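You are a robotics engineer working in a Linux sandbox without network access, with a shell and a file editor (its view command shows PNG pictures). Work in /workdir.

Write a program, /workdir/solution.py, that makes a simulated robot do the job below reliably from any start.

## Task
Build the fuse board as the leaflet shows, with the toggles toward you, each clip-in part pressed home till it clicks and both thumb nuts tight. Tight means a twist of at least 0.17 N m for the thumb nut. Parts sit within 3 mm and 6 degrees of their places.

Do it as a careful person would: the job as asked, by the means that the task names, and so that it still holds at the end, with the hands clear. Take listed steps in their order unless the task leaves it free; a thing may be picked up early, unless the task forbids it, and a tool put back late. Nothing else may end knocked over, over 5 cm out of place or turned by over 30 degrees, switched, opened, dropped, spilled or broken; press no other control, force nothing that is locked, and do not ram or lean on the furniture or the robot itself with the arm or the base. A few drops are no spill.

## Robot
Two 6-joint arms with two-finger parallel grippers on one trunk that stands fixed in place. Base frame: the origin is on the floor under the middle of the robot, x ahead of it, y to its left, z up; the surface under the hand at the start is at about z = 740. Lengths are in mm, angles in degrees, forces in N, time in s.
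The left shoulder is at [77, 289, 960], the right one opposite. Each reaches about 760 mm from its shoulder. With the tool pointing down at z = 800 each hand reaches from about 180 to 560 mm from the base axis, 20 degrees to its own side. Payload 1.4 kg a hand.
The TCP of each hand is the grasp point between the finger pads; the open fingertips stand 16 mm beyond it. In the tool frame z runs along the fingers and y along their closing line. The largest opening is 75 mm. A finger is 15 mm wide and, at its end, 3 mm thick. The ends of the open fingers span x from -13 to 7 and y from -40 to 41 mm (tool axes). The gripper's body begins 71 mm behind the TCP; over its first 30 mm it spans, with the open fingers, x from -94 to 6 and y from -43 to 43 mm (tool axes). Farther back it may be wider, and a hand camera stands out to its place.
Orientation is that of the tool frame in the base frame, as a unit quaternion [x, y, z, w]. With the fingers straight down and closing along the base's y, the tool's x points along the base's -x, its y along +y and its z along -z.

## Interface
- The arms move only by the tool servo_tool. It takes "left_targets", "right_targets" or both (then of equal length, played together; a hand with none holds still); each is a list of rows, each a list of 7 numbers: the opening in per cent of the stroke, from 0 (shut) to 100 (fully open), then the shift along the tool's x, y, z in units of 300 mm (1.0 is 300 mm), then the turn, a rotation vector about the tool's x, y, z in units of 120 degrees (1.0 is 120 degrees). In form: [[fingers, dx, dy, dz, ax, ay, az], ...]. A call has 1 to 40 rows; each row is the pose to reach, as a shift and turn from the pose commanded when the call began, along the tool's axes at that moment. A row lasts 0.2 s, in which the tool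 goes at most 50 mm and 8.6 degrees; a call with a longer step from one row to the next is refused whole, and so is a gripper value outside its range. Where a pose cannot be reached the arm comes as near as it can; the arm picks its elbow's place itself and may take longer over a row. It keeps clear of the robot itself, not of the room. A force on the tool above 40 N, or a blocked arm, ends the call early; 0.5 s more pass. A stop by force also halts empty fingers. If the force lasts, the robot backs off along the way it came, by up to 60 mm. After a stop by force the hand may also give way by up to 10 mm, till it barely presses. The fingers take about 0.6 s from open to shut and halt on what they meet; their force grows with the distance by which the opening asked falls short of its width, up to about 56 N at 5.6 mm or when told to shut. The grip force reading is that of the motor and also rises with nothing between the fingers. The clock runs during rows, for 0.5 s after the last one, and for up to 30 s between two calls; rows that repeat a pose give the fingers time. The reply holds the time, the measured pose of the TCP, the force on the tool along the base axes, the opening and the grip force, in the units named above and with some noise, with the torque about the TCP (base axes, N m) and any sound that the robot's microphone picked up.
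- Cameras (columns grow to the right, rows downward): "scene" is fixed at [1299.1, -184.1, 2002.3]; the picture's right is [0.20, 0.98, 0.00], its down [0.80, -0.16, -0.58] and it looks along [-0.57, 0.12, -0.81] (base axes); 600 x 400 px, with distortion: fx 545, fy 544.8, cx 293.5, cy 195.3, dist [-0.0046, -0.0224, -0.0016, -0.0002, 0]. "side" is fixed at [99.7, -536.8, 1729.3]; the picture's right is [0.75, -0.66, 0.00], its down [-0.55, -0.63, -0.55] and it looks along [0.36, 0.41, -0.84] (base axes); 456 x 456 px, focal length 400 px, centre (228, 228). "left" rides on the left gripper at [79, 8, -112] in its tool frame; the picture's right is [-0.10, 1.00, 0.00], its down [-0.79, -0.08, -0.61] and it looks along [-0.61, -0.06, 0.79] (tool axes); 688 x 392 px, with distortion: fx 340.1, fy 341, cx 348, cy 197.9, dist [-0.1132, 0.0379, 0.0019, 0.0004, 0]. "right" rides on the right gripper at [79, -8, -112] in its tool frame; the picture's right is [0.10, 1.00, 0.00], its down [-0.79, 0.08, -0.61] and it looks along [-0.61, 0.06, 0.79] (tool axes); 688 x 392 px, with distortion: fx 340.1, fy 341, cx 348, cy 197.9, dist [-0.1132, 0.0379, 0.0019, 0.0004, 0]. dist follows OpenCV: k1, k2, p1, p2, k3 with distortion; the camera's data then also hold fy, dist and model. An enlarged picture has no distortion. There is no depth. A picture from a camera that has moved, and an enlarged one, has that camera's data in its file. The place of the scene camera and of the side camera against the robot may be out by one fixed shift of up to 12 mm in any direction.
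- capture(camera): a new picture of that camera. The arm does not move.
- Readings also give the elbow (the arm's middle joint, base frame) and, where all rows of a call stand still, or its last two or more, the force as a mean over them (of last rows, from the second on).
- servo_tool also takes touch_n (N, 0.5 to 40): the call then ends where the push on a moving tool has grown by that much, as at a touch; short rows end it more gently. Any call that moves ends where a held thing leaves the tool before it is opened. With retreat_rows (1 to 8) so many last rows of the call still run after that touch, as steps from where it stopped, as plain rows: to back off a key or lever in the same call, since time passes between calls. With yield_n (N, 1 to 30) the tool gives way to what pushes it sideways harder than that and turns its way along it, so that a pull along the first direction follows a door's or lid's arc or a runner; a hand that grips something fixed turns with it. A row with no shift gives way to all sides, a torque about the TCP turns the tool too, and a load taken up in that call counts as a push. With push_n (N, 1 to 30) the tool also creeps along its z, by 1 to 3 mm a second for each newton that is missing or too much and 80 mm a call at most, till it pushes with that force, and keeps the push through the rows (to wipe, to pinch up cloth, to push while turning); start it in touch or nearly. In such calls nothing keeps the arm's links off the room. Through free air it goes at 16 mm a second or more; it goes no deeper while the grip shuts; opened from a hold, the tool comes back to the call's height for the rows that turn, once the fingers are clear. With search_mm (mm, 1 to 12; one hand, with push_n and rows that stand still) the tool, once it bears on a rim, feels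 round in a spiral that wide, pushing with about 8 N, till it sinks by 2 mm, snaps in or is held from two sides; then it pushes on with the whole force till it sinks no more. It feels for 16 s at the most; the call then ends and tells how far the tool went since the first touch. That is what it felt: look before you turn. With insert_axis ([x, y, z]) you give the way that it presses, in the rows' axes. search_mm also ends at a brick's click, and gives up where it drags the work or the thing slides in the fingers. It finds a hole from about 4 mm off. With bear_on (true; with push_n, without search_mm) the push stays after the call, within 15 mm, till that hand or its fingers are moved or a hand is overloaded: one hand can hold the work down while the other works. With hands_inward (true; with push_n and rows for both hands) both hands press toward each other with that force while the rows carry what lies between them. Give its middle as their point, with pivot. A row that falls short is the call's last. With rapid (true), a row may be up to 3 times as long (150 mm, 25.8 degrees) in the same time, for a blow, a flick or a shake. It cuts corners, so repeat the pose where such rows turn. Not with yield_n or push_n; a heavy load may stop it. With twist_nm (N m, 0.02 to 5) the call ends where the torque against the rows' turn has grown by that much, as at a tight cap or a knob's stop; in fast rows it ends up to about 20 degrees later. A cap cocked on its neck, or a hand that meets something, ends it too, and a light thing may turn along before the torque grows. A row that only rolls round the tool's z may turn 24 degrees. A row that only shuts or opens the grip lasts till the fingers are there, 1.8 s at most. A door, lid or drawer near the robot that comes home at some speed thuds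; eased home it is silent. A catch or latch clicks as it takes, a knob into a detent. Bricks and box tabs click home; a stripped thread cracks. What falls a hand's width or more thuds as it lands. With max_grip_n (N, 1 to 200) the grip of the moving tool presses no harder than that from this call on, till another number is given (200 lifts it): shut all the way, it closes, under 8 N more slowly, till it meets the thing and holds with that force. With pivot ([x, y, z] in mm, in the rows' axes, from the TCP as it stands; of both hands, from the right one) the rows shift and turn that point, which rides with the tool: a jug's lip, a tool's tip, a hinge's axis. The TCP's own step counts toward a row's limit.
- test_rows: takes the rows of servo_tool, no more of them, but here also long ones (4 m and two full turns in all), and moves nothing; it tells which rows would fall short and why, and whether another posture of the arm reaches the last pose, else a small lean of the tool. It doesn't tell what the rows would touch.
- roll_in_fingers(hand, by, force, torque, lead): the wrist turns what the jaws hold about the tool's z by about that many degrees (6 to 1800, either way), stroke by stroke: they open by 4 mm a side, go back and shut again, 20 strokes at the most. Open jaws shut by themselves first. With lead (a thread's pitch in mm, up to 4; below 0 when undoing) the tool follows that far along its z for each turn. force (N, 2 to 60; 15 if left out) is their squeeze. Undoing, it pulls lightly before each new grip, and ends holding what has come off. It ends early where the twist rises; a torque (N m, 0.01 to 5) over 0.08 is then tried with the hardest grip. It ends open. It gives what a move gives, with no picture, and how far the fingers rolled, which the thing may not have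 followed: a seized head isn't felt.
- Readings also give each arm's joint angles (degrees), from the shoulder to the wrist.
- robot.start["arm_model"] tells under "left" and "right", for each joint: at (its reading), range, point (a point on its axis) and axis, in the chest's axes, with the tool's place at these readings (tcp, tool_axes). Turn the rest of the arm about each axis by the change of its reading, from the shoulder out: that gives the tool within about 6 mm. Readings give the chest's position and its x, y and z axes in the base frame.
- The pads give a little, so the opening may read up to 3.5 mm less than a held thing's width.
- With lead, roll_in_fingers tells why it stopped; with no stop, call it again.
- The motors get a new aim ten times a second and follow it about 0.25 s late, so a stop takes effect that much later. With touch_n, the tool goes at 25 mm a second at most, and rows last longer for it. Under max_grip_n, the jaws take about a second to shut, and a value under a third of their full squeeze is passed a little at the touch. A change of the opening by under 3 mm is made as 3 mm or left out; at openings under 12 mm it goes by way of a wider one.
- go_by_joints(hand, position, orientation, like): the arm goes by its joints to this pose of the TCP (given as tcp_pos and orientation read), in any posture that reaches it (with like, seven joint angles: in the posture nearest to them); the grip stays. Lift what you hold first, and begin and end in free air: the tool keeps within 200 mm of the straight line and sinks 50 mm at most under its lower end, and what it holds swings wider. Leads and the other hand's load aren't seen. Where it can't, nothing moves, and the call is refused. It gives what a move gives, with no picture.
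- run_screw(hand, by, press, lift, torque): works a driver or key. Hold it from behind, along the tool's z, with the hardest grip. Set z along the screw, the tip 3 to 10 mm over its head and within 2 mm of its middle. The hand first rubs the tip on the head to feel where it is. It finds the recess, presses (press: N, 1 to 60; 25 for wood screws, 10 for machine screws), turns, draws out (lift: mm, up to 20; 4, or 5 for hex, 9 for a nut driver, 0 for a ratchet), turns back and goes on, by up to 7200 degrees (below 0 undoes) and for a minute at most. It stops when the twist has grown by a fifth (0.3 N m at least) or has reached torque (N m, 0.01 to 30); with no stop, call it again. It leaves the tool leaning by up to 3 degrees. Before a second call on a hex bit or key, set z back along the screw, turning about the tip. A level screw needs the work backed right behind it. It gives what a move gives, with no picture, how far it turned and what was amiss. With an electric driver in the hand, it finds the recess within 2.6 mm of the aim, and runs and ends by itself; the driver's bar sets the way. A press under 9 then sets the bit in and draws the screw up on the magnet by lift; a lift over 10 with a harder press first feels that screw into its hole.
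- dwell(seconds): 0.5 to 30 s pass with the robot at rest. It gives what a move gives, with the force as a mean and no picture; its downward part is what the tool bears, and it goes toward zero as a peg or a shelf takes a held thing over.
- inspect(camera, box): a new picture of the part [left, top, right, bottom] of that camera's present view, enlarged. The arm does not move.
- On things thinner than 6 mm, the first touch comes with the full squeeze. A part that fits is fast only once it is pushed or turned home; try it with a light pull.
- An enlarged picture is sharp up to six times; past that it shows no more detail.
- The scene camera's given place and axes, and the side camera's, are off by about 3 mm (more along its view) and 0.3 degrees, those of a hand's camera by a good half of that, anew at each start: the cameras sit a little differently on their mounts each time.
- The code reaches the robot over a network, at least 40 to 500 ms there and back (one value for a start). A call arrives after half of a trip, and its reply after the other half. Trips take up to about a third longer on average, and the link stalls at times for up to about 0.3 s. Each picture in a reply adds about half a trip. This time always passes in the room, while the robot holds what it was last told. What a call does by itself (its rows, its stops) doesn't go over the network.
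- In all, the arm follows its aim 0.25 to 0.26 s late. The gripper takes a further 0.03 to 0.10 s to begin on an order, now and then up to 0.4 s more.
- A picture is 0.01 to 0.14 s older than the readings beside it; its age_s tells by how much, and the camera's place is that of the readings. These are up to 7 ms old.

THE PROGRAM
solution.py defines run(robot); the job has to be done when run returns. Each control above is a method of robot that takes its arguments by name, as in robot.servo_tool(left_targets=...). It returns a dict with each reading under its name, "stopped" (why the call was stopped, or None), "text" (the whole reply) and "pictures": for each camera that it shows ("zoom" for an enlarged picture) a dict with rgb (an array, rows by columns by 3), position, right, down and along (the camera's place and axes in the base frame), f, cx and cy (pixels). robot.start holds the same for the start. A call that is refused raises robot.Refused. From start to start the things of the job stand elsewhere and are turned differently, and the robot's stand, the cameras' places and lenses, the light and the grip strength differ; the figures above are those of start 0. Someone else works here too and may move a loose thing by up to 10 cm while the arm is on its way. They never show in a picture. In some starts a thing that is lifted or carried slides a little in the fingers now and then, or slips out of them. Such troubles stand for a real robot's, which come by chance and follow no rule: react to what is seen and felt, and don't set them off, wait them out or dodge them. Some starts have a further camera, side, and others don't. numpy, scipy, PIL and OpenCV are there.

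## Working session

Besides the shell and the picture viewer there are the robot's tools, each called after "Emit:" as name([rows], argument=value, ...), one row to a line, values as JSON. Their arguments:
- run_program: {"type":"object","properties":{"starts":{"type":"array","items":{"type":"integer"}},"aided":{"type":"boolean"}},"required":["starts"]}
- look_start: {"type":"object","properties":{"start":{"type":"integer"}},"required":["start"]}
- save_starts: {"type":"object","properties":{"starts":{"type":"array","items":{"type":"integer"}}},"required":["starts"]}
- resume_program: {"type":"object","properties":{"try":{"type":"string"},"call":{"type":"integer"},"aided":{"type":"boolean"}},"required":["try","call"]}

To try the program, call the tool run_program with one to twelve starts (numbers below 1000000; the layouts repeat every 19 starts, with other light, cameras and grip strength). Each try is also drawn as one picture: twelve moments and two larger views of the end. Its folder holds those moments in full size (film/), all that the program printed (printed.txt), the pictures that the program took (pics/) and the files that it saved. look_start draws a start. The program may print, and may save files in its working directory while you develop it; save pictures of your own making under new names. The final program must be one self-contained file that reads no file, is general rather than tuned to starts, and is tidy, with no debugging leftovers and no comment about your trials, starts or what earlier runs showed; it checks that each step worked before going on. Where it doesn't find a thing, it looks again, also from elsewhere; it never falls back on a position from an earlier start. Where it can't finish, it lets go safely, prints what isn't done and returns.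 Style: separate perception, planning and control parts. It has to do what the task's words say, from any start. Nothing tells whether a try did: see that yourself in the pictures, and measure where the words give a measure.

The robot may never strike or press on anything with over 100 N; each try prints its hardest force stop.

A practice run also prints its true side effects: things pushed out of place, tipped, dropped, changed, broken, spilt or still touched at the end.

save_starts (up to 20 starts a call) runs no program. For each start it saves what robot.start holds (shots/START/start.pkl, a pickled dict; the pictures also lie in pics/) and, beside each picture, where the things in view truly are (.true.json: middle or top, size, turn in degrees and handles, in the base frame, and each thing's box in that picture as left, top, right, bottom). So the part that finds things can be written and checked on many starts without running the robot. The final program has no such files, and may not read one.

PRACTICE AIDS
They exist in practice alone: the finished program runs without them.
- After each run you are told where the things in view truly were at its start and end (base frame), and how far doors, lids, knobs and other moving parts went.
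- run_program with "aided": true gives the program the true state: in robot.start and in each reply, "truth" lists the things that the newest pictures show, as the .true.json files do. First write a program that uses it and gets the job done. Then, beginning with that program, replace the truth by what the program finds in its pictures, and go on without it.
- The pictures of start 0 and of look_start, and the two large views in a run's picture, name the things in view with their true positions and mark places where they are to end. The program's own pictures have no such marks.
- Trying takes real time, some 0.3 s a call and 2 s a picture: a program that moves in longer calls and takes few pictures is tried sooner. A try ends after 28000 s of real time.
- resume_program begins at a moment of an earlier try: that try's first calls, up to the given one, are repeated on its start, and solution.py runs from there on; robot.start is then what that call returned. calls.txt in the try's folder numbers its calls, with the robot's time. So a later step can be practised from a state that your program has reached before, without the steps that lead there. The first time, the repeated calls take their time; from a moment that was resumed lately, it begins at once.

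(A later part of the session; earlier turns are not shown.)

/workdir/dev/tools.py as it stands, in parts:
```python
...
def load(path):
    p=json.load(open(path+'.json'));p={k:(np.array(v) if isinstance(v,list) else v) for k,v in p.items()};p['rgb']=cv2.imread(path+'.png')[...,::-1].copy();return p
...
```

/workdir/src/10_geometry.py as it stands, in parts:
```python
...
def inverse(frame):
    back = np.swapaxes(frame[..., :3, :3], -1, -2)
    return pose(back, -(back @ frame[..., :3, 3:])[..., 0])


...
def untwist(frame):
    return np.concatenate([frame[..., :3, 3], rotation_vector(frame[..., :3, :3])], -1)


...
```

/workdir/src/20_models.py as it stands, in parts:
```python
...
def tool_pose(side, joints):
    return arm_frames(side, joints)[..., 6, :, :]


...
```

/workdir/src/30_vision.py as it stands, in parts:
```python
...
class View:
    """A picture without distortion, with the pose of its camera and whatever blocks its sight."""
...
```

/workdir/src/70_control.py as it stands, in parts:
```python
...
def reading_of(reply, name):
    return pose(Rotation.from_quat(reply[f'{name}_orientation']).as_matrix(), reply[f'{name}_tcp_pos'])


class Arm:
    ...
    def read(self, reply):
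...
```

```bash
cd /workdir; cat src/70_control.py; cat dev/tools.py
```

```text
# ======================================================================================
# Control: one arm
# ======================================================================================

ROW_TIME = .2
FAST, STEADY, SLOW = 200, 90, 25        # mm per second


class Trouble(Exception):
    """A step did not go as planned."""


class Friction:
    """How far each joint's aim must lead for it to move: a band whose middle and half width are learnt."""

    def __init__(self):
        self.band = np.array([[0, .3], [-.2, 1.45], [-.2, 1.05], [0, 1.2], [0, 1], [0, .78]])
        self.doubt = np.tile(np.eye(2) * .04, (6, 1, 1))

    def lead(self, ways):
        return self.band[:, 0] + ways * self.band[:, 1]

    def drift(self, middle, width=0):
        self.doubt[:, 0, 0] += np.square(middle)
        self.doubt[:, 1, 1] += np.square(width)

    def learn(self, joint, way, lead, noise):
        row = np.array([1, way])
        gain = self.doubt[joint] @ row / (row @ self.doubt[joint] @ row + noise ** 2)
        self.band[joint] += gain * np.clip(lead - row @ self.band[joint], -1.5, 1.5)
        self.doubt[joint] -= np.outer(gain, row @ self.doubt[joint])


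def reading_of(reply, name):
    return pose(Rotation.from_quat(reply[f'{name}_orientation']).as_matrix(), reply[f'{name}_tcp_pos'])


class Arm:
    """An arm with soft, sticky joints. 'Joints' are true angles, 'motors' their readings, 'aim' their command."""

    def __init__(self, robot, name, calibration):
        self.robot, self.name, self.side, self.calibration = robot, name, SIDES[name], calibration
        self.friction = Friction()
        self.motors, self.slack = None, np.zeros(6)
        self.read(robot.start)
        self.aim, self.aim_known = self.motors.copy(), False
        self.opening, self.squeeze = STROKE, 200
        self.held = None

    def read(self, reply):
        motors = np.array(reply[f'{self.name}_joint angles'], float)[[0, 1, 3, 4, 5, 6]]
        place = tool_pose(self.side, motors)[:3, 3]
        slopes = jacobian(self.side, motors, place)[:3]
        motors += slopes.T @ np.linalg.solve(slopes @ slopes.T + 9 * np.eye(3), reply[f'{self.name}_tcp_pos'] - place)
        if self.motors is not None:
            self.slack = np.clip(self.slack + (motors - self.motors) / np.maximum(GEAR_PLAY, .1), -1, 1)
        self.motors, self.reply, self.width = motors, reply, reply[f'{self.name}_width']

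    @property
    def joints(self):
        offsets, play, _ = self.calibration.part(self.side)
        return self.motors + offsets - play * self.slack

    @property
    def tool(self):
        return tool_pose(self.side, self.joints)

    @property
    def limits(self):
        return JOINT_LIMITS + self.calibration.part(self.side)[0][:, None]

    def body(self):
        """The placed shapes that make up the arm."""
        frames = arm_frames(self.side, self.joints)
        return [(shape, frames[index]) for index, shape in LINK_SHAPES] + [(hand_shape(round(self.width)), frames[6])]

    def posture(self, tool):
        joints = solve_joints(self.side, tool)
        if not np.all(joint_margins(joints, self.limits) > 0):
            raise Trouble(f'the {self.name} hand cannot reach a pose')
        return joints

    def look(self, box=None):
        """A picture from the hand's camera, with that camera's true pose and the tool's pose at that moment."""
        reply = self.robot.inspect(camera=self.name, box=box) if box else self.robot.capture(camera=self.name)
        view = View(reply['pictures']['zoom' if box else self.name])
        view.tool = self.tool
        view.frame = view.tool @ self.calibration.part(self.side)[2] @ view.turn_from(self.robot.start['pictures'][self.name], box)
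        view.blockers = [(hand_in_view(round(self.width + (2 if self.held else 0))), view.tool)]
        return view

    def anchor(self):
        """Make the command known again by naming a pose outright; only in free air."""
        tool = tool_pose(self.side, self.motors)
        try:
            self.read(self.robot.go_by_joints(hand=self.name, position=tool[:3, 3].tolist(),
                                              orientation=Rotation.from_matrix(tool[:3, :3]).as_quat().tolist(),
                                              like=np.insert(self.motors, 2, 0).tolist()))
        except self.robot.Refused:
            return
        self.aim, self.aim_known = solve_joints(self.side, tool), True

    def send(self, aims, openings=None, **options):
        """Play a list of aims as rows. Returns all that the robot said."""
        openings = np.broadcast_to(self.opening if openings is None else openings, len(aims))
        rows, last = [], self.aim
        for aim, opening in zip(np.clip(aims, *(JOINT_LIMITS + [-6, 0] * (np.arange(6) == 2)[:, None] + [.3, -.3]).T), openings):
            step = untwist(inverse(tool_pose(self.side, last)) @ tool_pose(self.side, aim))
            count = int(max(norm(step[:3]) / 46, norm(step[3:]) / 8)) + 1
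            rows += [(between, opening) for between in np.linspace(last, aim, count + 1)[1:]]
            last = aim
        said = ''
        while rows:
            tools = inverse(tool_pose(self.side, self.aim)) @ tool_pose(self.side, [aim for aim, _ in rows[:40]])
            steps = untwist(tools)
            count = np.argmax(np.r_[norm(steps[:, 3:]) > 115, True] | np.r_[norm(steps[:, :3]) > 290, True])
            batch, rows = rows[:count], rows[count:]
            targets = np.c_[[opening / STROKE * 100 for _, opening in batch], steps[:count, :3] / 300, steps[:count, 3:] / 120]
            self.read(self.robot.servo_tool(**{f'{self.name}_targets': targets.tolist()}, **options))
            self.aim, self.opening = batch[-1]
            said += self.reply['text']
            if self.reply['stopped']:
                self.aim, self.aim_known = self.motors.copy(), False
                raise Trouble(self.reply['stopped'])
        return said

    def aims_along(self, path, speed):
        """Aims that carry the joints through some postures, and the way that each joint goes last."""
        path = np.vstack([self.joints, *path])
        dense = np.vstack([path[:1]] + [np.linspace(a, b, int(np.abs(b - a).max() / 3) + 2)[1:] for a, b in zip(path, path[1:])])
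        tools = tool_pose(self.side, dense)
        steps = untwist(inverse(tools[:-1]) @ tools[1:])
        lengths = np.r_[0, np.cumsum(np.max([norm(steps[:, :3]), 5.5 * norm(steps[:, 3:]), 5 * np.abs(np.diff(dense, axis=0)).max(1)], 0))]
        count = int(lengths[-1] / speed / ROW_TIME) + 1
        pace = np.r_[.6, np.ones(count), (.6, .3, .12) if speed > SLOW else ()]
        marks = np.cumsum(pace) / pace.sum() * lengths[-1]
        goals = np.transpose([np.interp(marks, lengths, column) for column in dense.T])
        offsets, play, _ = self.calibration.part(self.side)
        aims, ways, farthest, run = [], np.zeros(6), path[0].copy(), np.zeros(6)
        for goal in goals:
            moves = ((goal - farthest) * ways > 0) | (np.abs(goal - farthest) > .1)
            turned = np.where(moves, np.sign(goal - farthest), ways)
            run = np.where(turned == ways, run, 0) + np.abs(goal - farthest) * moves
            ways, farthest = turned, np.where(moves, goal, farthest)
            lead = self.friction.lead(ways) + play * ways - offsets
            if not aims:
                aims.append(np.where(ways != 0, path[0] + lead, self.aim))
            aims.append(np.where(ways != 0, farthest + lead, self.aim))
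        return aims + aims[-1:], ways * (run > .5)

    def follow(self, path, speed=FAST, opening=None, free=True):
        """Go through some postures; in free air, learn from where the joints come to rest."""
        before = self.motors
        aims, ways = self.aims_along(path, speed)
        said = self.send(aims, opening)
        travel = min(np.abs(self.motors - before).max(), 40)
        self.friction.drift(.04 + .004 * travel, .02 + .002 * travel)
        self.slack = np.where(ways != 0, ways, self.slack)
        for joint in np.nonzero(ways * free)[0]:
            self.friction.learn(joint, ways[joint], self.aim[joint] - self.motors[joint], .06 if speed <= SLOW else .15)
        return said

    def line(self, tool, start=None):
        """Postures along the straight way to a tool pose."""
        start = self.tool if start is None else start
        step = untwist(inverse(start) @ tool)
        count = int(max(norm(step[:3]) / 20, norm(step[3:]) / 8)) + 1
        return [self.posture(start @ twist(step * share)) for share in np.arange(1, count + 1) / count]

    def move(self, tool, speed=STEADY, **options):
        return self.follow(self.line(tool), speed, **options)

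    def settle(self, tool, run_up, tolerance=.6, tries=4, point=(0, 0, 0)):
        """Come to rest at a pose exactly. Joints at rest jump when they start, so each try takes a run-up."""
        goal = self.posture(tool)
        back = np.nan_to_num(solve_joints(self.side, shift(run_up) @ tool) - goal)
        back = np.where(back < 0, -1, 1) * np.maximum(np.abs(back), .8)
        for _ in range(tries):
            miss = untwist(shift(-np.array(point)) @ inverse(tool) @ self.tool @ shift(point))
            if norm(miss[:3]) < tolerance and norm(miss[3:]) < tolerance:
                break
            self.follow([goal + back], STEADY, free=False)
            self.follow([goal], SLOW)

    def grip(self, opening, squeeze=None):
        """Move the fingers alone."""
        options = {} if squeeze in (None, self.squeeze) else {'max_grip_n': squeeze}
        self.squeeze = squeeze or self.squeeze
        return self.send([self.aim] * 4, opening, **options)

    def lean(self, force, point):
        """The change of aim that makes the tool push with a force at a point."""
        return jacobian(self.side, self.joints, point)[:3].T @ force / JOINT_STIFFNESS * 180 / np.pi
import pickle,json,sys,time,glob,os
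for _f in sorted(glob.glob('/workdir/src/*.py')): exec(compile(open(_f).read(),_f,'exec'))
np.set_printoptions(precision=2,suppress=True,linewidth=200)
sys.path.insert(0,'/workdir/dev');from mont import mont
def load(path):
    p=json.load(open(path+'.json'));p={k:(np.array(v) if isinstance(v,list) else v) for k,v in p.items()};p['rgb']=cv2.imread(path+'.png')[...,::-1].copy();return p
def draw(view,outs,scale=2,gain=1.4,crop=False):
    im=cv2.resize(np.clip(view.raw[...,::-1]*gain,0,255).astype('u1'),None,fx=scale,fy=scale,interpolation=cv2.INTER_CUBIC)
    for o in outs:
        for p,w in zip(o.pixels,o.weights): cv2.circle(im,tuple(np.round(((p+.5)*scale-.5)*16).astype(int)),14,(0,0,255) if w==1 else (255,0,255),-1,cv2.LINE_AA,4)
    if crop:
        P=np.vstack([o.pixels for o in outs])*scale;a=np.maximum(P.min(0)-20,0).astype(int);b=(P.max(0)+20).astype(int);im=im[a[1]:b[1],a[0]:b[0]]
    return im
def wire(im,view,shape,T,col=(0,0,255),scale=1):
    P=apply(T,shape.corners)
    for a,b in shape.ends:
        S=np.linspace(P[a],P[b],12);S=S[apply(inverse(view.frame),S)[:,2]>20]
        if len(S)>1: cv2.polylines(im,[np.round(((view.project(S)+.5)*scale-.5)*16).astype(np.int32)],False,col,1,cv2.LINE_AA,4)
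def em(J,off,st,w,prior,x0,sigmas):
    x=np.zeros(J.shape[1])
    for s in sigmas:
        d=off-(J@x)[:,None];k=st*np.exp(-.5*(d/s)**2);t=k.sum(1);W=w*t/(t+.15)/s**2*.3
        r=(k*d).sum(1)/(t+1e-9)
        x=x+np.linalg.solve((J.T*W)@J+np.diag(prior),J.T@(W*r)-prior*(x+x0))
    return x,np.sum(w*t)/w.sum(),(J.T*W)@J
def coarse(view,shape,T,sig,blur,reach=14,n=4000,others=()):
    o=Outline(view,shape,T,others,count=300);piv=T@shift(shape.middle);J=o.motion(T,piv)
    R=o.responses(reach,blur);R=R**2/(R**2+.15**2)*o.weights[:,None]
    rng=np.random.default_rng(0);xs=rng.normal(size=(n,6))*sig
    for it in range(5):
        idx=np.clip(np.round(xs@J.T/blur).astype(int)+reach,0,2*reach);sc=R[np.arange(len(J)),idx].sum(1)
        best=xs[np.argsort(-sc)[:40]];xs=np.vstack([best,np.repeat(best,30,0)+rng.normal(size=(1200,6))*np.array(sig)*.35*.7**it])
    return piv@twist(best[0])@inverse(piv)@T
def refine(view,shape,T,sig,steps=((2,8),(1,6),(1,4)),others=()):
    for blur,reach in steps:
        o=Outline(view,shape,T,others);piv=T@shift(shape.middle);J=o.motion(T,piv)
        x,sc,H=em(J,*o.candidates(reach,blur),o.weights,1/np.array(sig,float)**2,np.zeros(6),np.geomspace(reach*blur/2.5,blur*.8,10))
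        T=piv@twist(x)@inverse(piv)@T
    return T,sc
def bundle(build,p,views,Ts,free,steps,sig=(20,20,20,3,3,3),count=900,psig=3.):
    for blur,reach in steps:
        shape=build(p);dV=[(build({**p,k:p[k]+.01}).corners-shape.corners)/.01 for k in free]
        Js,offs,sts,ws=[],[],[],[];n=len(free)
        for i,(v,T) in enumerate(zip(views,Ts)):
            o=Outline(v,shape,T,count=count);Jp=o.motion(T,T);e=shape.ends[o.edge]
            J=np.zeros((len(Jp),n+6*len(views)));J[:,n+6*i:n+6*i+6]=Jp
            for k,d in enumerate(dV): J[:,k]=np.sum(Jp[:,:3]*(d[e[:,0]]*(1-o.share[:,None])+d[e[:,1]]*o.share[:,None]),1)
            a,b=o.candidates(reach,blur);Js.append(J);offs.append(a);sts.append(b);ws.append(o.weights)
        prior=1/np.r_[np.full(n,psig),np.tile(sig,len(views))]**2
        x,sc,H=em(np.vstack(Js),np.vstack(offs),np.vstack(sts),np.concatenate(ws),prior,0,np.geomspace(reach*blur/2.5,blur*.9,12))
        p={**p,**{k:p[k]+x[i] for i,k in enumerate(free)}};Ts=[T@twist(x[n+6*i:n+6*i+6]) for i,T in enumerate(Ts)]
    sd=np.sqrt(np.diag(np.linalg.inv(H+np.diag(prior))))
    print('score %.2f'%sc,' '.join('%s=%.2f(%.2f)'%(k,p[k],sd[i]) for i,k in enumerate(free)))
    return p,Ts
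```

View /workdir/start0/pics/000_scene.png

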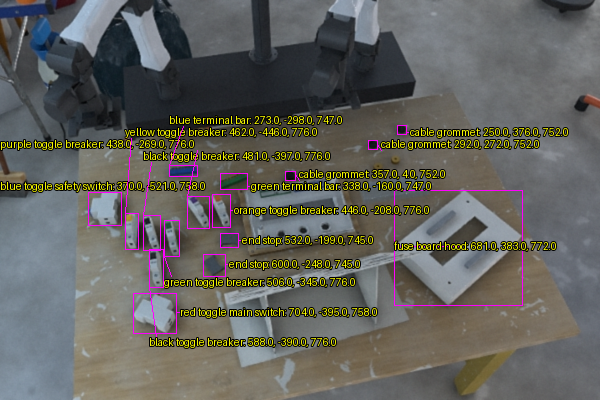

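```bash
cd /workdir; ls runs runs/004_start0 runs/005_start0 runs/006_start1 shots/0 shots/0/pics | head -120; python3 -c "
import json
d=json.load(open('shots/0/pics/000_scene.true.json'))
print(type(d))
for t in (d if isinstance(d,list) else d.items()): print(t)
"; cat dev/base.py; cat dev/exp6.py
```

```text
runs:
002_start0
003_start0
004_start0
005_start0
006_start1
006_start10
006_start18
006_start2
007_start0
008_start0
009_start1

runs/004_start0:
calls.txt
film
film.png
log.pkl
pics
printed.txt
solution.py

runs/005_start0:
calls.txt
film
film.png
log.pkl
pics
printed.txt
solution.py

runs/006_start1:
calls.txt
film
film.png
log.pkl
pics
printed.txt
solution.py

shots/0:
pics
start.pkl

shots/0/pics:
000_left.json
000_left.png
000_left.true.json
000_right.json
000_right.png
000_right.true.json
000_scene.json
000_scene.png
000_scene.true.json
000_side.json
000_side.png
000_side.true.json
<class 'dict'>
('time_s', 0.0)
('things', [{'name': 'fuse board hood', 'centre': [681.0, 383.0, 772.0], 'size': [270.0, 190.0, 64.0], 'yaw': -62.0, 'tilt': 0, 'foot_top_z': [740.0, 804.0], 'box': [394, 190, 522, 305]}, {'name': 'red toggle main switch', 'centre': [704.0, -395.0, 758.0], 'size': [36.0, 84.0, 73.0], 'yaw': 148.0, 'tilt': 90, 'foot_top_z': [740.0, 776.0], 'box': [133, 293, 176, 333]}, {'name': 'blue toggle safety switch', 'centre': [370.0, -521.0, 758.0], 'size': [36.0, 84.0, 73.0], 'yaw': -96.0, 'tilt': 90, 'foot_top_z': [740.0, 776.0], 'box': [88, 192, 121, 225]}, {'name': 'green toggle breaker', 'centre': [506.0, -345.0, 776.0], 'size': [18.0, 84.0, 73.0], 'yaw': -84.0, 'tilt': 0, 'foot_top_z': [740.0, 813.0], 'box': [164, 220, 179, 256]}, {'name': 'orange toggle breaker', 'centre': [446.0, -208.0, 776.0], 'size': [18.0, 84.0, 73.0], 'yaw': -77.0, 'tilt': 0, 'foot_top_z':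 [740.0, 813.0], 'box': [212, 194, 230, 227]}, {'name': 'black toggle breaker', 'centre': [481.0, -397.0, 776.0], 'size': [18.0, 84.0, 73.0], 'yaw': -81.0, 'tilt': 0, 'foot_top_z': [740.0, 813.0], 'box': [143, 215, 160, 250]}, {'name': 'black toggle breaker', 'centre': [588.0, -390.0, 776.0], 'size': [18.0, 84.0, 73.0], 'yaw': -90.0, 'tilt': 0, 'foot_top_z': [740.0, 813.0], 'box': [149, 249, 163, 287]}, {'name': 'purple toggle breaker', 'centre': [438.0, -269.0, 776.0], 'size': [18.0, 84.0, 73.0], 'yaw': -67.0, 'tilt': 0, 'foot_top_z': [740.0, 813.0], 'box': [187, 196, 209, 228]}, {'name': 'yellow toggle breaker', 'centre': [462.0, -446.0, 776.0], 'size': [18.0, 84.0, 73.0], 'yaw': -97.0, 'tilt': 0, 'foot_top_z': [740.0, 813.0], 'box': [125, 213, 138, 249]}, {'name': 'end stop', 'centre': [600.0, -248.0, 745.0], 'size': [10.0, 48.0, 36.0], 'yaw': -64.0, 'tilt': 90, 'foot_top_z': [740.0, 750.0], 'box': [203, 254, 225, 276]}, {'name': 'end stop', 'centre': [532.0, -199.0, 745.0], 'size': [10.0, 48.0, 36.0], 'yaw': 172.0, 'tilt': 90, 'foot_top_z': [740.0, 750.0], 'box': [220, 233, 238, 247]}, {'name': 'blue terminal bar', 'centre': [273.0, -298.0, 747.0], 'size': [80.0, 14.0, 24.0], 'yaw': -94.0, 'tilt': 90, 'foot_top_z': [740.0, 754.0], 'box': [169, 165, 197, 176]}, {'name': 'green terminal bar', 'centre': [338.0, -160.0, 747.0], 'size': [80.0, 14.0, 24.0], 'yaw': -74.0, 'tilt': 90, 'foot_top_z': [740.0, 754.0], 'box': [220, 173, 247, 189]}, {'name': 'cable grommet', 'centre': [292.0, 272.0, 752.0], 'size': [28.0, 28.0, 25.0], 'yaw': 15.0, 'tilt': 0, 'foot_top_z': [740.0, 765.0], 'box': [368, 140, 377, 149]}, {'name': 'cable grommet', 'centre': [250.0, 376.0, 752.0], 'size': [28.0, 28.0, 25.0], 'yaw': 55.0, 'tilt': 0, 'foot_top_z': [740.0, 765.0], 'box': [397, 125, 406, 134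]}, {'name': 'cable grommet', 'centre': [357.0, 4.0, 752.0], 'size': [28.0, 28.0, 25.0], 'yaw': 35.0, 'tilt': 0, 'foot_top_z': [740.0, 765.0], 'box': [285, 171, 295, 180]}])
np.set_printoptions(precision=1,suppress=True,linewidth=200)
import pickle,cv2
LOG=[]
class Arm:
    def __init__(s,robot,h):
        s.r=robot;s.h=h;s.cmd=read(robot.start,h);s.g=100
    def go(s,T,step=30,hold=2,quiet=False,**kw):
        D=inv(s.cmd)@T;rv=np.degrees(Rot.from_matrix(D[:3,:3]).as_rotvec())
        n=int(max(1,np.ceil(np.linalg.norm(D[:3,3])/step),np.ceil(np.linalg.norm(rv)/7)))
        rows=[[s.g,*(D[:3,3]*min(k,n)/n/300),*(rv*min(k,n)/n/120)] for k in range(1,n+1+hold)]
        r=s.r.servo_tool(**{s.h+'_targets':[list(map(float,x)) for x in rows]},**kw)
        s.cmd=T.copy();s.last=r
        if not quiet: print(s.h,'t',r['time_s'],'cmd',T[:3,3],'err',*diff(T,read(r,s.h)),'F',r[s.h+'_ft_force'],r['stopped'])
        LOG.append(('go',s.h,T,{k:v for k,v in r.items() if k!='pictures'}))
        return r
    def snap(s,box=None):
        r=s.r.capture(camera=s.h) if box is None else s.r.inspect(camera=s.h,box=box)
        LOG.append(('pic',s.h,s.last and {k:v for k,v in s.last.items() if k!='pictures'},r['pictures'],r.get('truth')))
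        return r
def look(P,dist,yaw,tilt=0,side=0):
    R=down(yaw,tilt,side);d=np.array([-np.sin(np.radians(20)),0,np.cos(np.radians(20))])
    return pose(R,np.array(P)-R@(np.array([79,0,-112])+dist*d))
def ground(p,u,v,z=740):
    d=p['along']+p['right']*(u-p['cx'])/p['f']+p['down']*(v-p['cy'])/p['f']
    return p['position']+d*(z-p['position'][2])/d[2]
def pix(p,P):
    d=np.array(P)-p['position'];return np.array([p['cx']+p['f']*(d@p['right'])/(d@p['along']),p['cy']+p['f']*(d@p['down'])/(d@p['along'])])
def zoom_on(robot,cam,P,half):
    p=robot.start['pictures'][cam];u,v=pix(p,P);H,W=p['rgb'].shape[:2]
    r=robot.inspect(camera=cam,box=[int(u-half),int(v-half*H/W),int(u+half),int(v+half*H/W)])
    LOG.append(('pic',cam,None,r['pictures'],r.get('truth')));return r
def save(): pickle.dump(LOG,open('log.pkl','wb'))
def run(robot):
    A=Arm(robot,'right');h='right'
    def sync(T):
        r=robot.go_by_joints(hand=h,position=list(map(float,T[:3,3])),orientation=list(map(float,Rot.from_matrix(T[:3,:3]).as_quat())));A.cmd=T.copy();return r
    T=pose(down(40,15),(450,-90,880));sync(T);qc=ik(h,T)
    def step(tag,d,hold=0,step=30):
        nonlocal qc
        qc=qc+d;r=A.go(fk(h,qc),quiet=True,hold=hold,step=step);LOG.append(('step',tag,qc.copy(),{k:v for k,v in r.items() if k!='pictures'}))
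    for tag,m in (('a',np.array([1,1,1,0,0,0.])),('b',np.array([0,0,0,1,1,0.])),('c',np.array([0,0,0,0,0,1.]))):
        step(tag,-m*3.5,hold=1)
        step(tag,m*np.array([.3,2,1.5,1.6,1.6,1]),hold=1)
        for k in range(30): step(tag,m*np.array([.04,.07,.07,.07,.07,.07]))
        step(tag,-m*np.array([.3,2,1.5,1.6,1.6,1]),hold=1)
        for k in range(15): step(tag,-m*.15)
    save()
```

```bash
cd /workdir; ls runs/004_start0/pics runs/005_start0/pics runs/006_start1/pics | head -150 | tr '\n' ' '; cat dev/mont.py; cat dev/fitnut.py; cat dev/ana10.py
```

```text
runs/004_start0/pics: 000_left.json 000_left.png 000_right.json 000_right.png 000_scene.json 000_scene.png 000_side.json 000_side.png 001_zoom.json 001_zoom.png 002_zoom.json 002_zoom.png 003_zoom.json 003_zoom.png 004_zoom.json 004_zoom.png 005_zoom.json 005_zoom.png 006_zoom.json 006_zoom.png 010_left.json 010_left.png 011_zoom.json 011_zoom.png 016_left.json 016_left.png 017_zoom.json 017_zoom.png 022_zoom.json 022_zoom.png 027_zoom.json 027_zoom.png 032_zoom.json 032_zoom.png 036_zoom.json 036_zoom.png 041_zoom.json 041_zoom.png 043_zoom.json 043_zoom.png 046_zoom.json 046_zoom.png 047_left.json 047_left.png 053_zoom.json 053_zoom.png 058_zoom.json 058_zoom.png 063_zoom.json 063_zoom.png 068_zoom.json 068_zoom.png 073_zoom.json 073_zoom.png 078_zoom.json 078_zoom.png 083_zoom.json 083_zoom.png 088_right.json 088_right.png 089_zoom.json 089_zoom.png  runs/005_start0/pics: 000_left.json 000_left.png 000_right.json 000_right.png 000_scene.json 000_scene.png 000_side.json 000_side.png 004_left.json 004_left.png 005_zoom.json 005_zoom.png 010_left.json 010_left.png 011_zoom.json 011_zoom.png 015_left.json 015_left.png 016_zoom.json 016_zoom.png 021_left.json 021_left.png 022_zoom.json 022_zoom.png 027_left.json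 027_left.png 028_zoom.json 028_zoom.png 033_left.json 033_left.png 040_right.json 040_right.png 041_zoom.json 041_zoom.png 046_right.json 046_right.png 047_zoom.json 047_zoom.png 052_right.json 052_right.png 053_zoom.json 053_zoom.png 058_right.json 058_right.png 059_zoom.json 059_zoom.png 063_zoom.json 063_zoom.png 068_zoom.json 068_zoom.png 073_zoom.json 073_zoom.png  runs/006_start1/pics: 000_left.json 000_left.png 000_right.json 000_right.png 000_scene.json 000_scene.png 000_side.json 000_side.png 001_zoom.json 001_zoom.png 002_zoom.json 002_zoom.png 003_zoom.json 003_zoom.png 008_zoom.json 008_zoom.png 011_left.json 011_left.png 013_left.json 013_left.png 016_left.json 016_left.png 018_left.json 018_left.png 021_left.json 021_left.png 023_left.json 023_left.png 026_left.json 026_left.png 028_left.json import cv2,sys,numpy as np
def mont(files,cols,out,w=688,h=392,gain=1.4):
    ims=[]
    for f in files:
        im=cv2.imread(f) if isinstance(f,str) else f
        k=min(w/im.shape[1],h/im.shape[0]);im=cv2.resize(im,None,fx=k,fy=k,interpolation=cv2.INTER_AREA if k<1 else cv2.INTER_CUBIC)
        c=np.zeros((h,w,3),np.uint8);c[:im.shape[0],:im.shape[1]]=np.clip(im[:h,:w]*float(gain),0,255)
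        if isinstance(f,str): cv2.putText(c,f.split('/')[-1][:-4],(3,12),0,.45,(0,255,255),1)
        ims.append(c)
    while len(ims)%cols: ims.append(np.zeros((h,w,3),np.uint8))
    cv2.imwrite(out,np.vstack([np.hstack(ims[i:i+cols]) for i in range(0,len(ims),cols)]))
if __name__=='__main__':
    mont(sys.argv[2:],int(sys.argv[1]),'/workdir/dev/a.png')
exec(open('/workdir/dev/tools.py').read())
A='/workdir/runs/004_start0/pics/'
def nut(p): return Shape([disc(BRASS,0,0,p['r'],(0,p['h']),32),disc(DARK,0,0,p['rh'],(p['h'],p['h']+.05),16)])
def cov(p): return Shape([box(CLEAR,p['x'],p['y'],(0,p['h']))])
v=View(load(A+'027_zoom'));w=View(load(A+'036_zoom'));u=View(load(A+'032_zoom'))
print(v.raw.shape)
P=[v.on_plane(np.array(p),754) for p in ((173,336),(529,226))];print(P,[w.on_plane(np.array(p),754) for p in ((88,88),(164,254))])
p=dict(r=12,h=14,rh=3.2);Vs=[v,v];Ts=[shift(*q[:2],740) for q in P]
Ts=[coarse(v,nut(p),T,[1,1,.1,.1,.1,.1],3) for T in Ts]
for st in ([(3,12)]*3,[(2,8)]*3): p,Ts=bundle(nut,p,Vs,Ts,list(p),st,psig=2,sig=(3,3,.01,.01,.01,.01))
ims=[draw(v,[Outline(v,nut(p),T) for T in Ts],1)]
from scipy.optimize import least_squares
top=np.array([(51,566),(633,520),(610,672),(92,708)])-[0,392];bot=np.array([(73,537),(606,496)])-[0,392]
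def C(p):
    x,y,yaw,a,b,h=p;return apply(pose(rot_z(yaw),(x,y,740)),[(a,-b,h),(-a,-b,h),(-a,b,h),(a,b,h),(a,-b,0),(-a,-b,0)])
o=least_squares(lambda p:(u.project(C(p))-np.vstack([top,bot])).ravel(),[470,300,-90,95,27,26]);print(o.x,o.fun)
im=draw(u,[],1);wire(im,u,cov(dict(x=o.x[3],y=o.x[4],h=o.x[5])),pose(rot_z(o.x[2]),(*o.x[:2],740)));ims.append(im)
mont(ims,2,'dev/a.png',688,392,1)
exec(open('dev/kin.py').read());exec(open('dev/base.py').read())
np.set_printoptions(precision=2,suppress=True,linewidth=250)
def jac(h,q):
    T=fk(h,q);return np.array([np.r_[diff(T,fk(h,q+d*1e-3))]/1e-3 for d in np.eye(6)]).T
L=[e for e in pickle.load(open('runs/009_start1/log.pkl','rb')) if e[0]=='step'];h='right'
for tag,js in (('a',[0,1,2]),('b',[3,4]),('c',[5])):
    Q=[];C=[];base=None
    for e in L:
        if e[1]!=tag: continue
        q=joints(e[3],h)
        if base is None: base=q.copy()
        m=np.zeros(6,bool);m[js]=1;q[~m]=base[~m];J=jac(h,q)[:3][:,js]
        q[js]+=np.linalg.lstsq(J,np.array(e[3][h+'_tcp_pos'])-fk(h,q)[:3,3],rcond=None)[0];Q.append(q);C.append(e[2])
    Q=np.array(Q);C=np.array(C)
    for j in js:
        print('J',j+1,'dq ',(np.diff(Q[:,j])*100).round().astype(int));print('    lag',((C-Q)[:,j]*100).round().astype(int))
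print()
for tag in 'abc':
  for k,e in enumerate([e for e in L if e[1]==tag]):
    if k%4 and k not in(1,31,33,47): continue
    q=joints(e[3],h);J=jac(h,q);F=np.array(e[3].get(h+'_mean force',e[3][h+'_ft_force']));M=np.array(e[3][h+'_wrist_torque'])
    tau=J[:3].T@F*180/np.pi/1000+J[3:].T@M
    print(tag,k,'lag',e[2]-q,'tau/K',-np.degrees(tau/[80,80,80,10,10,10]),F,e[3]['time_s'])
```

```bash
cd /workdir; P=runs/004_start0/pics; python3 dev/mont.py 3 $P/001_zoom.png $P/002_zoom.png $P/003_zoom.png $P/010_left.png $P/027_zoom.png $P/032_zoom.png $P/041_zoom.png $P/047_left.png $P/088_right.png
```

```text
(no output)
```

View /workdir/dev/a.png

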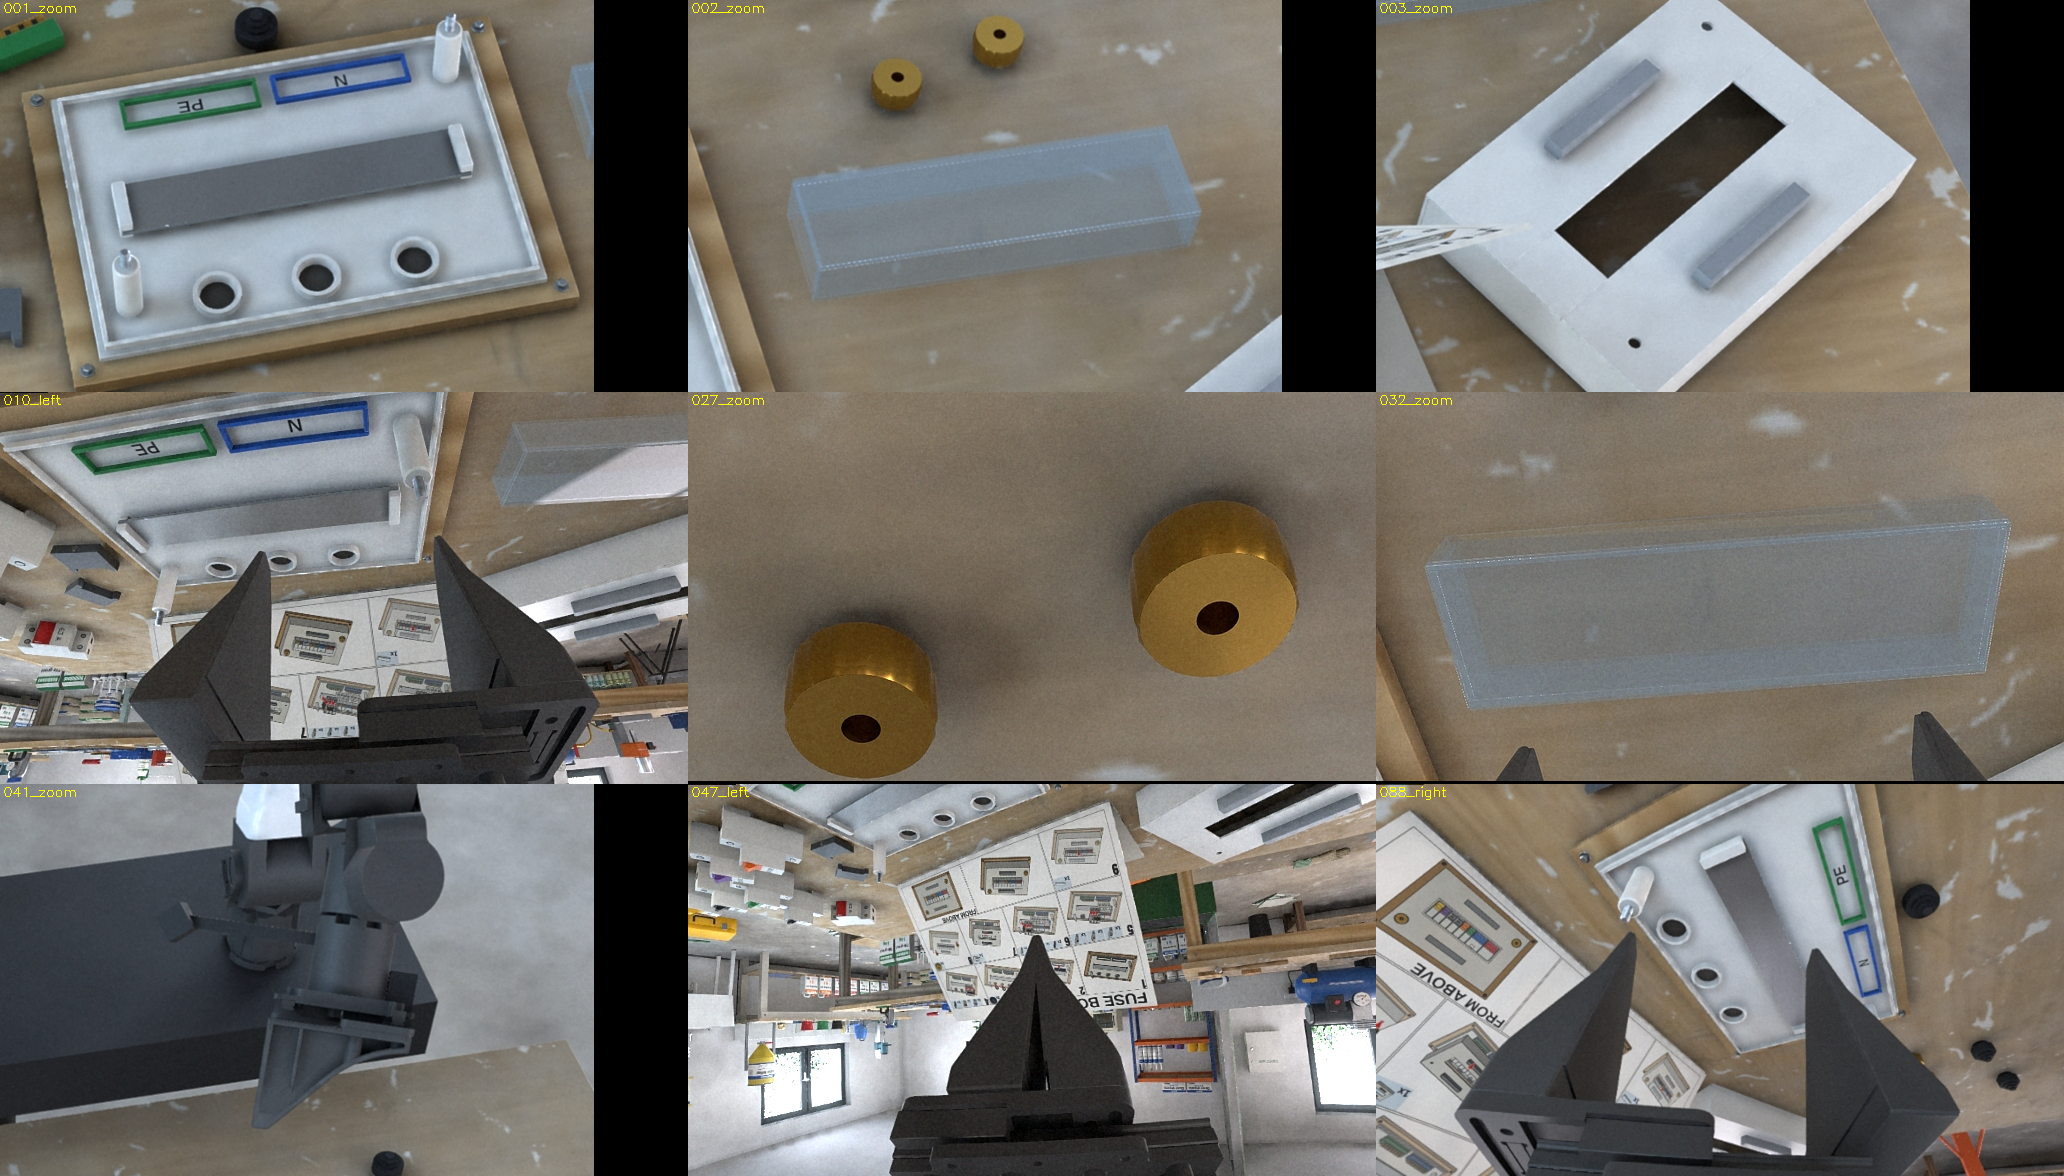

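```bash
cd /workdir; cat > /tmp/t.py <<'E'
exec(open('/workdir/dev/tools.py').read())
np.set_printoptions(precision=4)
for s in (0,1,5,9):
    st=pickle.load(open(f'shots/{s}/start.pkl','rb'))
    if s==0: print({k:v for k,v in st.items() if k not in('pictures','text','arm_model','truth')}); print({k:v for k,v in st['pictures']['left'].items() if k!='rgb'})
    for n,side in SIDES.items():
        q=np.array(st[n+'_joint angles'])[[0,1,3,4,5,6]]
        M=inverse(reading_of(st,n))@View(st['pictures'][n]).frame
        print(s,n,untwist(inverse(tool_pose(side,q))@reading_of(st,n)).round(2),M[:3,3].round(2),Rotation.from_matrix(M[:3,:3]).as_euler('ZYZ',degrees=True).round(2),st['pictures'][n]['f'],st['pictures'][n]['rgb'].shape)
L=pickle.load(open('runs/006_start1/log.pkl','rb'))
e=[e for e in L if e[0]=='go'][3];print(e[3]['text'])
for e in L:
    if e[0]=='pic' and 'zoom' in e[3]: print({k:(v if k!='rgb' else v.shape) for k,v in e[3]['zoom'].items()});break
print(len(HAND_POINTS),[len(p) for i,p in LINK_POINTS])
E
python3 /tmp/t.py; head -c 1500 runs/009_start1/calls.txt; cat dev/ana6.py
```

```text
{'stopped': None, 'time_s': 0.0, 'left_tcp_pos': [314.4, 108.4, 987.9], 'left_orientation': [0.008, 1.0, -0.012, 0.003], 'left_ft_force': [0.1, 1.0, -0.7], 'left_wrist_torque': [0.0, 0.02, -0.01], 'left_width': 75.0, 'left_gripper_force': 0.0, 'left_joint angles': [32.3, 17.3, 0.0, 82.7, 78.9, 89.0, 31.4], 'left_elbow': [143.0, 246.9, 1212.1], 'right_tcp_pos': [255.3, -470.6, 983.2], 'right_orientation': [0.007, 1.0, 0.0, -0.009], 'right_ft_force': [0.7, 0.0, -0.2], 'right_wrist_torque': [-0.01, -0.03, -0.02], 'right_width': 75.0, 'right_gripper_force': 0.2, 'right_joint angles': [-35.3, 5.5, 0.0, 98.3, 77.0, 90.6, -34.5], 'right_elbow': [96.9, -326.0, 1223.0], 'chest position':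 [0.0, -0.1, 960.0], 'chest axes': [[1.0, 0.0004, 0.0], [-0.0004, 1.0, 0.0], [0.0, 0.0, 1.0]]}
{'position': array([ 234.7,  121. , 1098.8]), 'right': array([ 0.1106,  0.9935, -0.0251]), 'down': array([ 0.7823, -0.0714,  0.6188]), 'along': array([ 0.613 , -0.0881, -0.7852]), 'f': 340.1, 'cx': 348.0, 'cy': 197.9, 'fy': 341.0, 'dist': array([-0.1132,  0.0379,  0.0019,  0.0004,  0.    ]), 'model': 'radial', 'age_s': 0.014}
0 left [-0.03 -0.24  0.16 -0.05  0.06  0.01] [  79.2     8.66 -111.63] [-174.43   37.76  -90.18] 340.1 (392, 688, 3)
0 right [-0.19  0.21 -0.09 -0.03  0.03  0.01] [  79.32   -8.3  -111.89] [174.31  37.72 -90.09] 340.1 (392, 688, 3)
1 left [-0.17 -0.2  -0.43  0.12  0.01  0.06] [  78.78    7.41 -111.45] [-174.52   37.81  -89.97] 340.1 (392, 688, 3)
1 right [-0.24  0.17 -0.31  0.04 -0.02  0.  ] [  79.36   -7.53 -112.24] [174.36  37.73 -90.01] 340.1 (392, 688, 3)
5 left [ 0.03 -0.07  0.15 -0.06  0.06  0.02] [  79.72    8.43 -111.74] [-174.2    37.78  -90.12] 340.1 (392, 688, 3)
5 right [-0.14  0.14 -0.19 -0.06 -0.08 -0.01] [  78.61   -8.02 -112.02] [174.6   37.69 -90.04] 340.1 (392, 688, 3)
9 left [ 0.04  0.07  0.02 -0.12  0.06  0.04] [  79.59    8.52 -111.33] [-174.38   37.76  -90.08] 340.1 (392, 688, 3)
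9 right [-0.43  0.07 -0.06  0.02 -0.14 -0.11] [  78.6    -8.36 -112.12] [174.37  37.69 -89.87] 340.1 (392, 688, 3)
time_s: 11.8
left_tcp_pos: [438.5, -62.4, 903.9]
left_orientation: [-0.306, 0.945, -0.066, 0.1]
left_ft_force: [-3.4, 3.8, -0.8]
left_mean force: [-4.4, 4.26, -0.96]
left_wrist_torque: [0.04, 0.06, -0.05]
left_width: 75.0
left_gripper_force: 0.1
left_joint angles: [41.0, 52.7, 0.0, 45.5, 69.4, 95.9, 76.3]
left_elbow: [233.8, 149.2, 1119.9]
right_tcp_pos: [298.5, -381.2, 999.0]
right_orientation: [-0.005, 1.0, -0.001, 0.004]
right_ft_force: [-2.5, 0.5, -2.5]
right_mean force: [-2.86, 0.1, -2.1]
right_wrist_torque: [-0.02, -0.05, 0.06]
right_width: 75.0
right_gripper_force: 0.1
right_joint angles: [-16.0, 4.4, 0.0, 95.6, 79.5, 90.0, -16.6]
right_elbow: [99.1, -311.0, 1223.1]
left joints allow a turn about the tool's z of: [30.0, -40.0]
chest position: [0.0, -0.0, 959.9]
chest axes: [[1.0, 0.0, 0.0], [0.0, 1.0, 0.0], [0.0, 0.0, 1.0]]
{'position': array([ 761.4,  639.4, 1652.3]), 'right': array([-0.9006,  0.4347,  0.    ]), 'down': array([ 0.3444,  0.7136, -0.61  ]), 'along': array([-0.2652, -0.5494, -0.7924]), 'f': 843.6, 'cx': 328.3, 'cy': 216.2, 'age_s': 0.087, 'rgb': (396, 600, 3)}
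598 [94, 66, 50, 40, 42]
1 1.6 s go_by_joints
2 2.9 s servo_tool
3 4.0 s servo_tool
4 4.9 s servo_tool
5 5.7 s servo_tool
6 6.6 s servo_tool
7 7.5 s servo_tool
8 8.3 s servo_tool
9 9.2 s servo_tool
10 10.1 s servo_tool
11 11.0 s servo_tool
12 11.9 s servo_tool
13 12.8 s servo_tool
14 13.6 s servo_tool
15 14.5 s servo_tool
16 15.4 s servo_tool
17 16.2 s servo_tool
18 17.1 s servo_tool
19 18.1 s servo_tool
20 18.9 s servo_tool
21 19.8 s servo_tool
22 20.7 s servo_tool
23 21.8 s servo_tool
24 22.6 s servo_tool
25 23.5 s servo_tool
26 24.4 s servo_tool
27 25.3 s servo_tool
28 26.1 s servo_tool
29 27.0 s servo_tool
30 27.9 s servo_tool
31 28.7 s servo_tool
32 29.6 s servo_tool
33 30.5 s servo_tool
34 31.6 s servo_tool
35 32.5 s servo_tool
36 33.3 s servo_tool
37 34.2 s servo_tool
38 35.1 s servo_tool
39 35.9 s servo_tool
40 36.8 s servo_tool
41 37.7 s servo_tool
42 38.5 s servo_tool
43 39.4 s servo_tool
44 40.3 s servo_tool
45 41.2 s servo_tool
46 42.1 s servo_tool
47 43.0 s servo_tool
48 43.8 s servo_tool
49 44.7 s servo_tool
50 45.8 s servo_tool
51 46.8 s servo_tool
52 47.7 s servo_tool
53 48.6 s servo_tool
54 49.5 s servo_tool
55 50.4 s servo_tool
56 51.2 s servo_tool
57 52.1 s servo_tool
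58 53.0 s servo_tool
59 53.9 s servo_tool
60 54.7 s servo_tool
61 55.6 s servo_tool
62 56.5 s servo_tool
63 57.4 s servo_tool
64 58.2 s servo_tool
65 59.1 s servo_tool
66 60.0 s servo_tool
67 60.9 s servo_tool
68 61.8 s servo_tool
69 62.6 s servo_tool
70 63.5 s servo_tool
71 64.4 s servo_tool
72 65.2 s servo_tool
73 6exec(open('/workdir/dev/tools.py').read())
import kin
B=board(BOARD0)
OUT={}
for s in (1,2,10,18):
    L=pickle.load(open(f'/workdir/runs/006_start{s}/log.pkl','rb'))
    st=L[0][1]
    pics=[e for e in L if e[0]=='pic']
    v=View(pics[0][3]['zoom'])
    best=[]
    t=time.time()
    for x in (450,480,510):
        for y in (-150,-110,-70,-30,10,50):
            T=coarse(v,B,pose(rot_z(-90),(x,y,740)),[18,14,.1,.1,.1,4],5,n=2000)
            T,sc=refine(v,B,T,[5,5,1,.2,.2,2],steps=((2,8),(1,5)));best.append((sc,T))
    best.sort(key=lambda a:-a[0]);T0=best[0][1]
    T0,sc=refine(v,B,T0,[5,5,5,1,1,2])
    print(s,[round(b[0],2) for b in best[:8]],T0[:3,3],rotation_vector(T0[:3,:3]@rot_z(90)),time.time()-t)
    rows=[];E={'left':np.eye(4),'right':np.eye(4)}
    for e in pics[3:]:
        h=e[1]
        if h not in e[3]: continue
        v=View(e[3][h]);c=v.project(T0[:3,3])
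        if not v.covers(c[None])[0]: continue
        cand=[]
        for Ti in (E[h]@T0,T0):
            T=coarse(v,B,Ti,[12,12,10,1.5,1.5,1.5],5);T=coarse(v,B,T,[3,3,3,.7,.7,.7],2)
            cand.append(refine(v,B,T,[10,10,10,3,3,3]))
        T,sc=max(cand,key=lambda a:a[1])
        if sc>.5:E[h]=T@inverse(T0)
        q=kin.joints(e[2],h)
        print('  ',h,'%.2f'%sc,untwist(inverse(T0)@T),q.round(0))
        rows.append(dict(h=h,sc=sc,T=T,cam=v.frame,q=q,tcp=kin.read(e[2],h),F=e[2][h+'_ft_force'],age=e[3][h].get('age_s')))
    OUT[s]=(T0,rows,st.get('chest position'),st.get('chest axes'))
pickle.dump(OUT,open('/workdir/dev/ana6.pkl','wb'))
```

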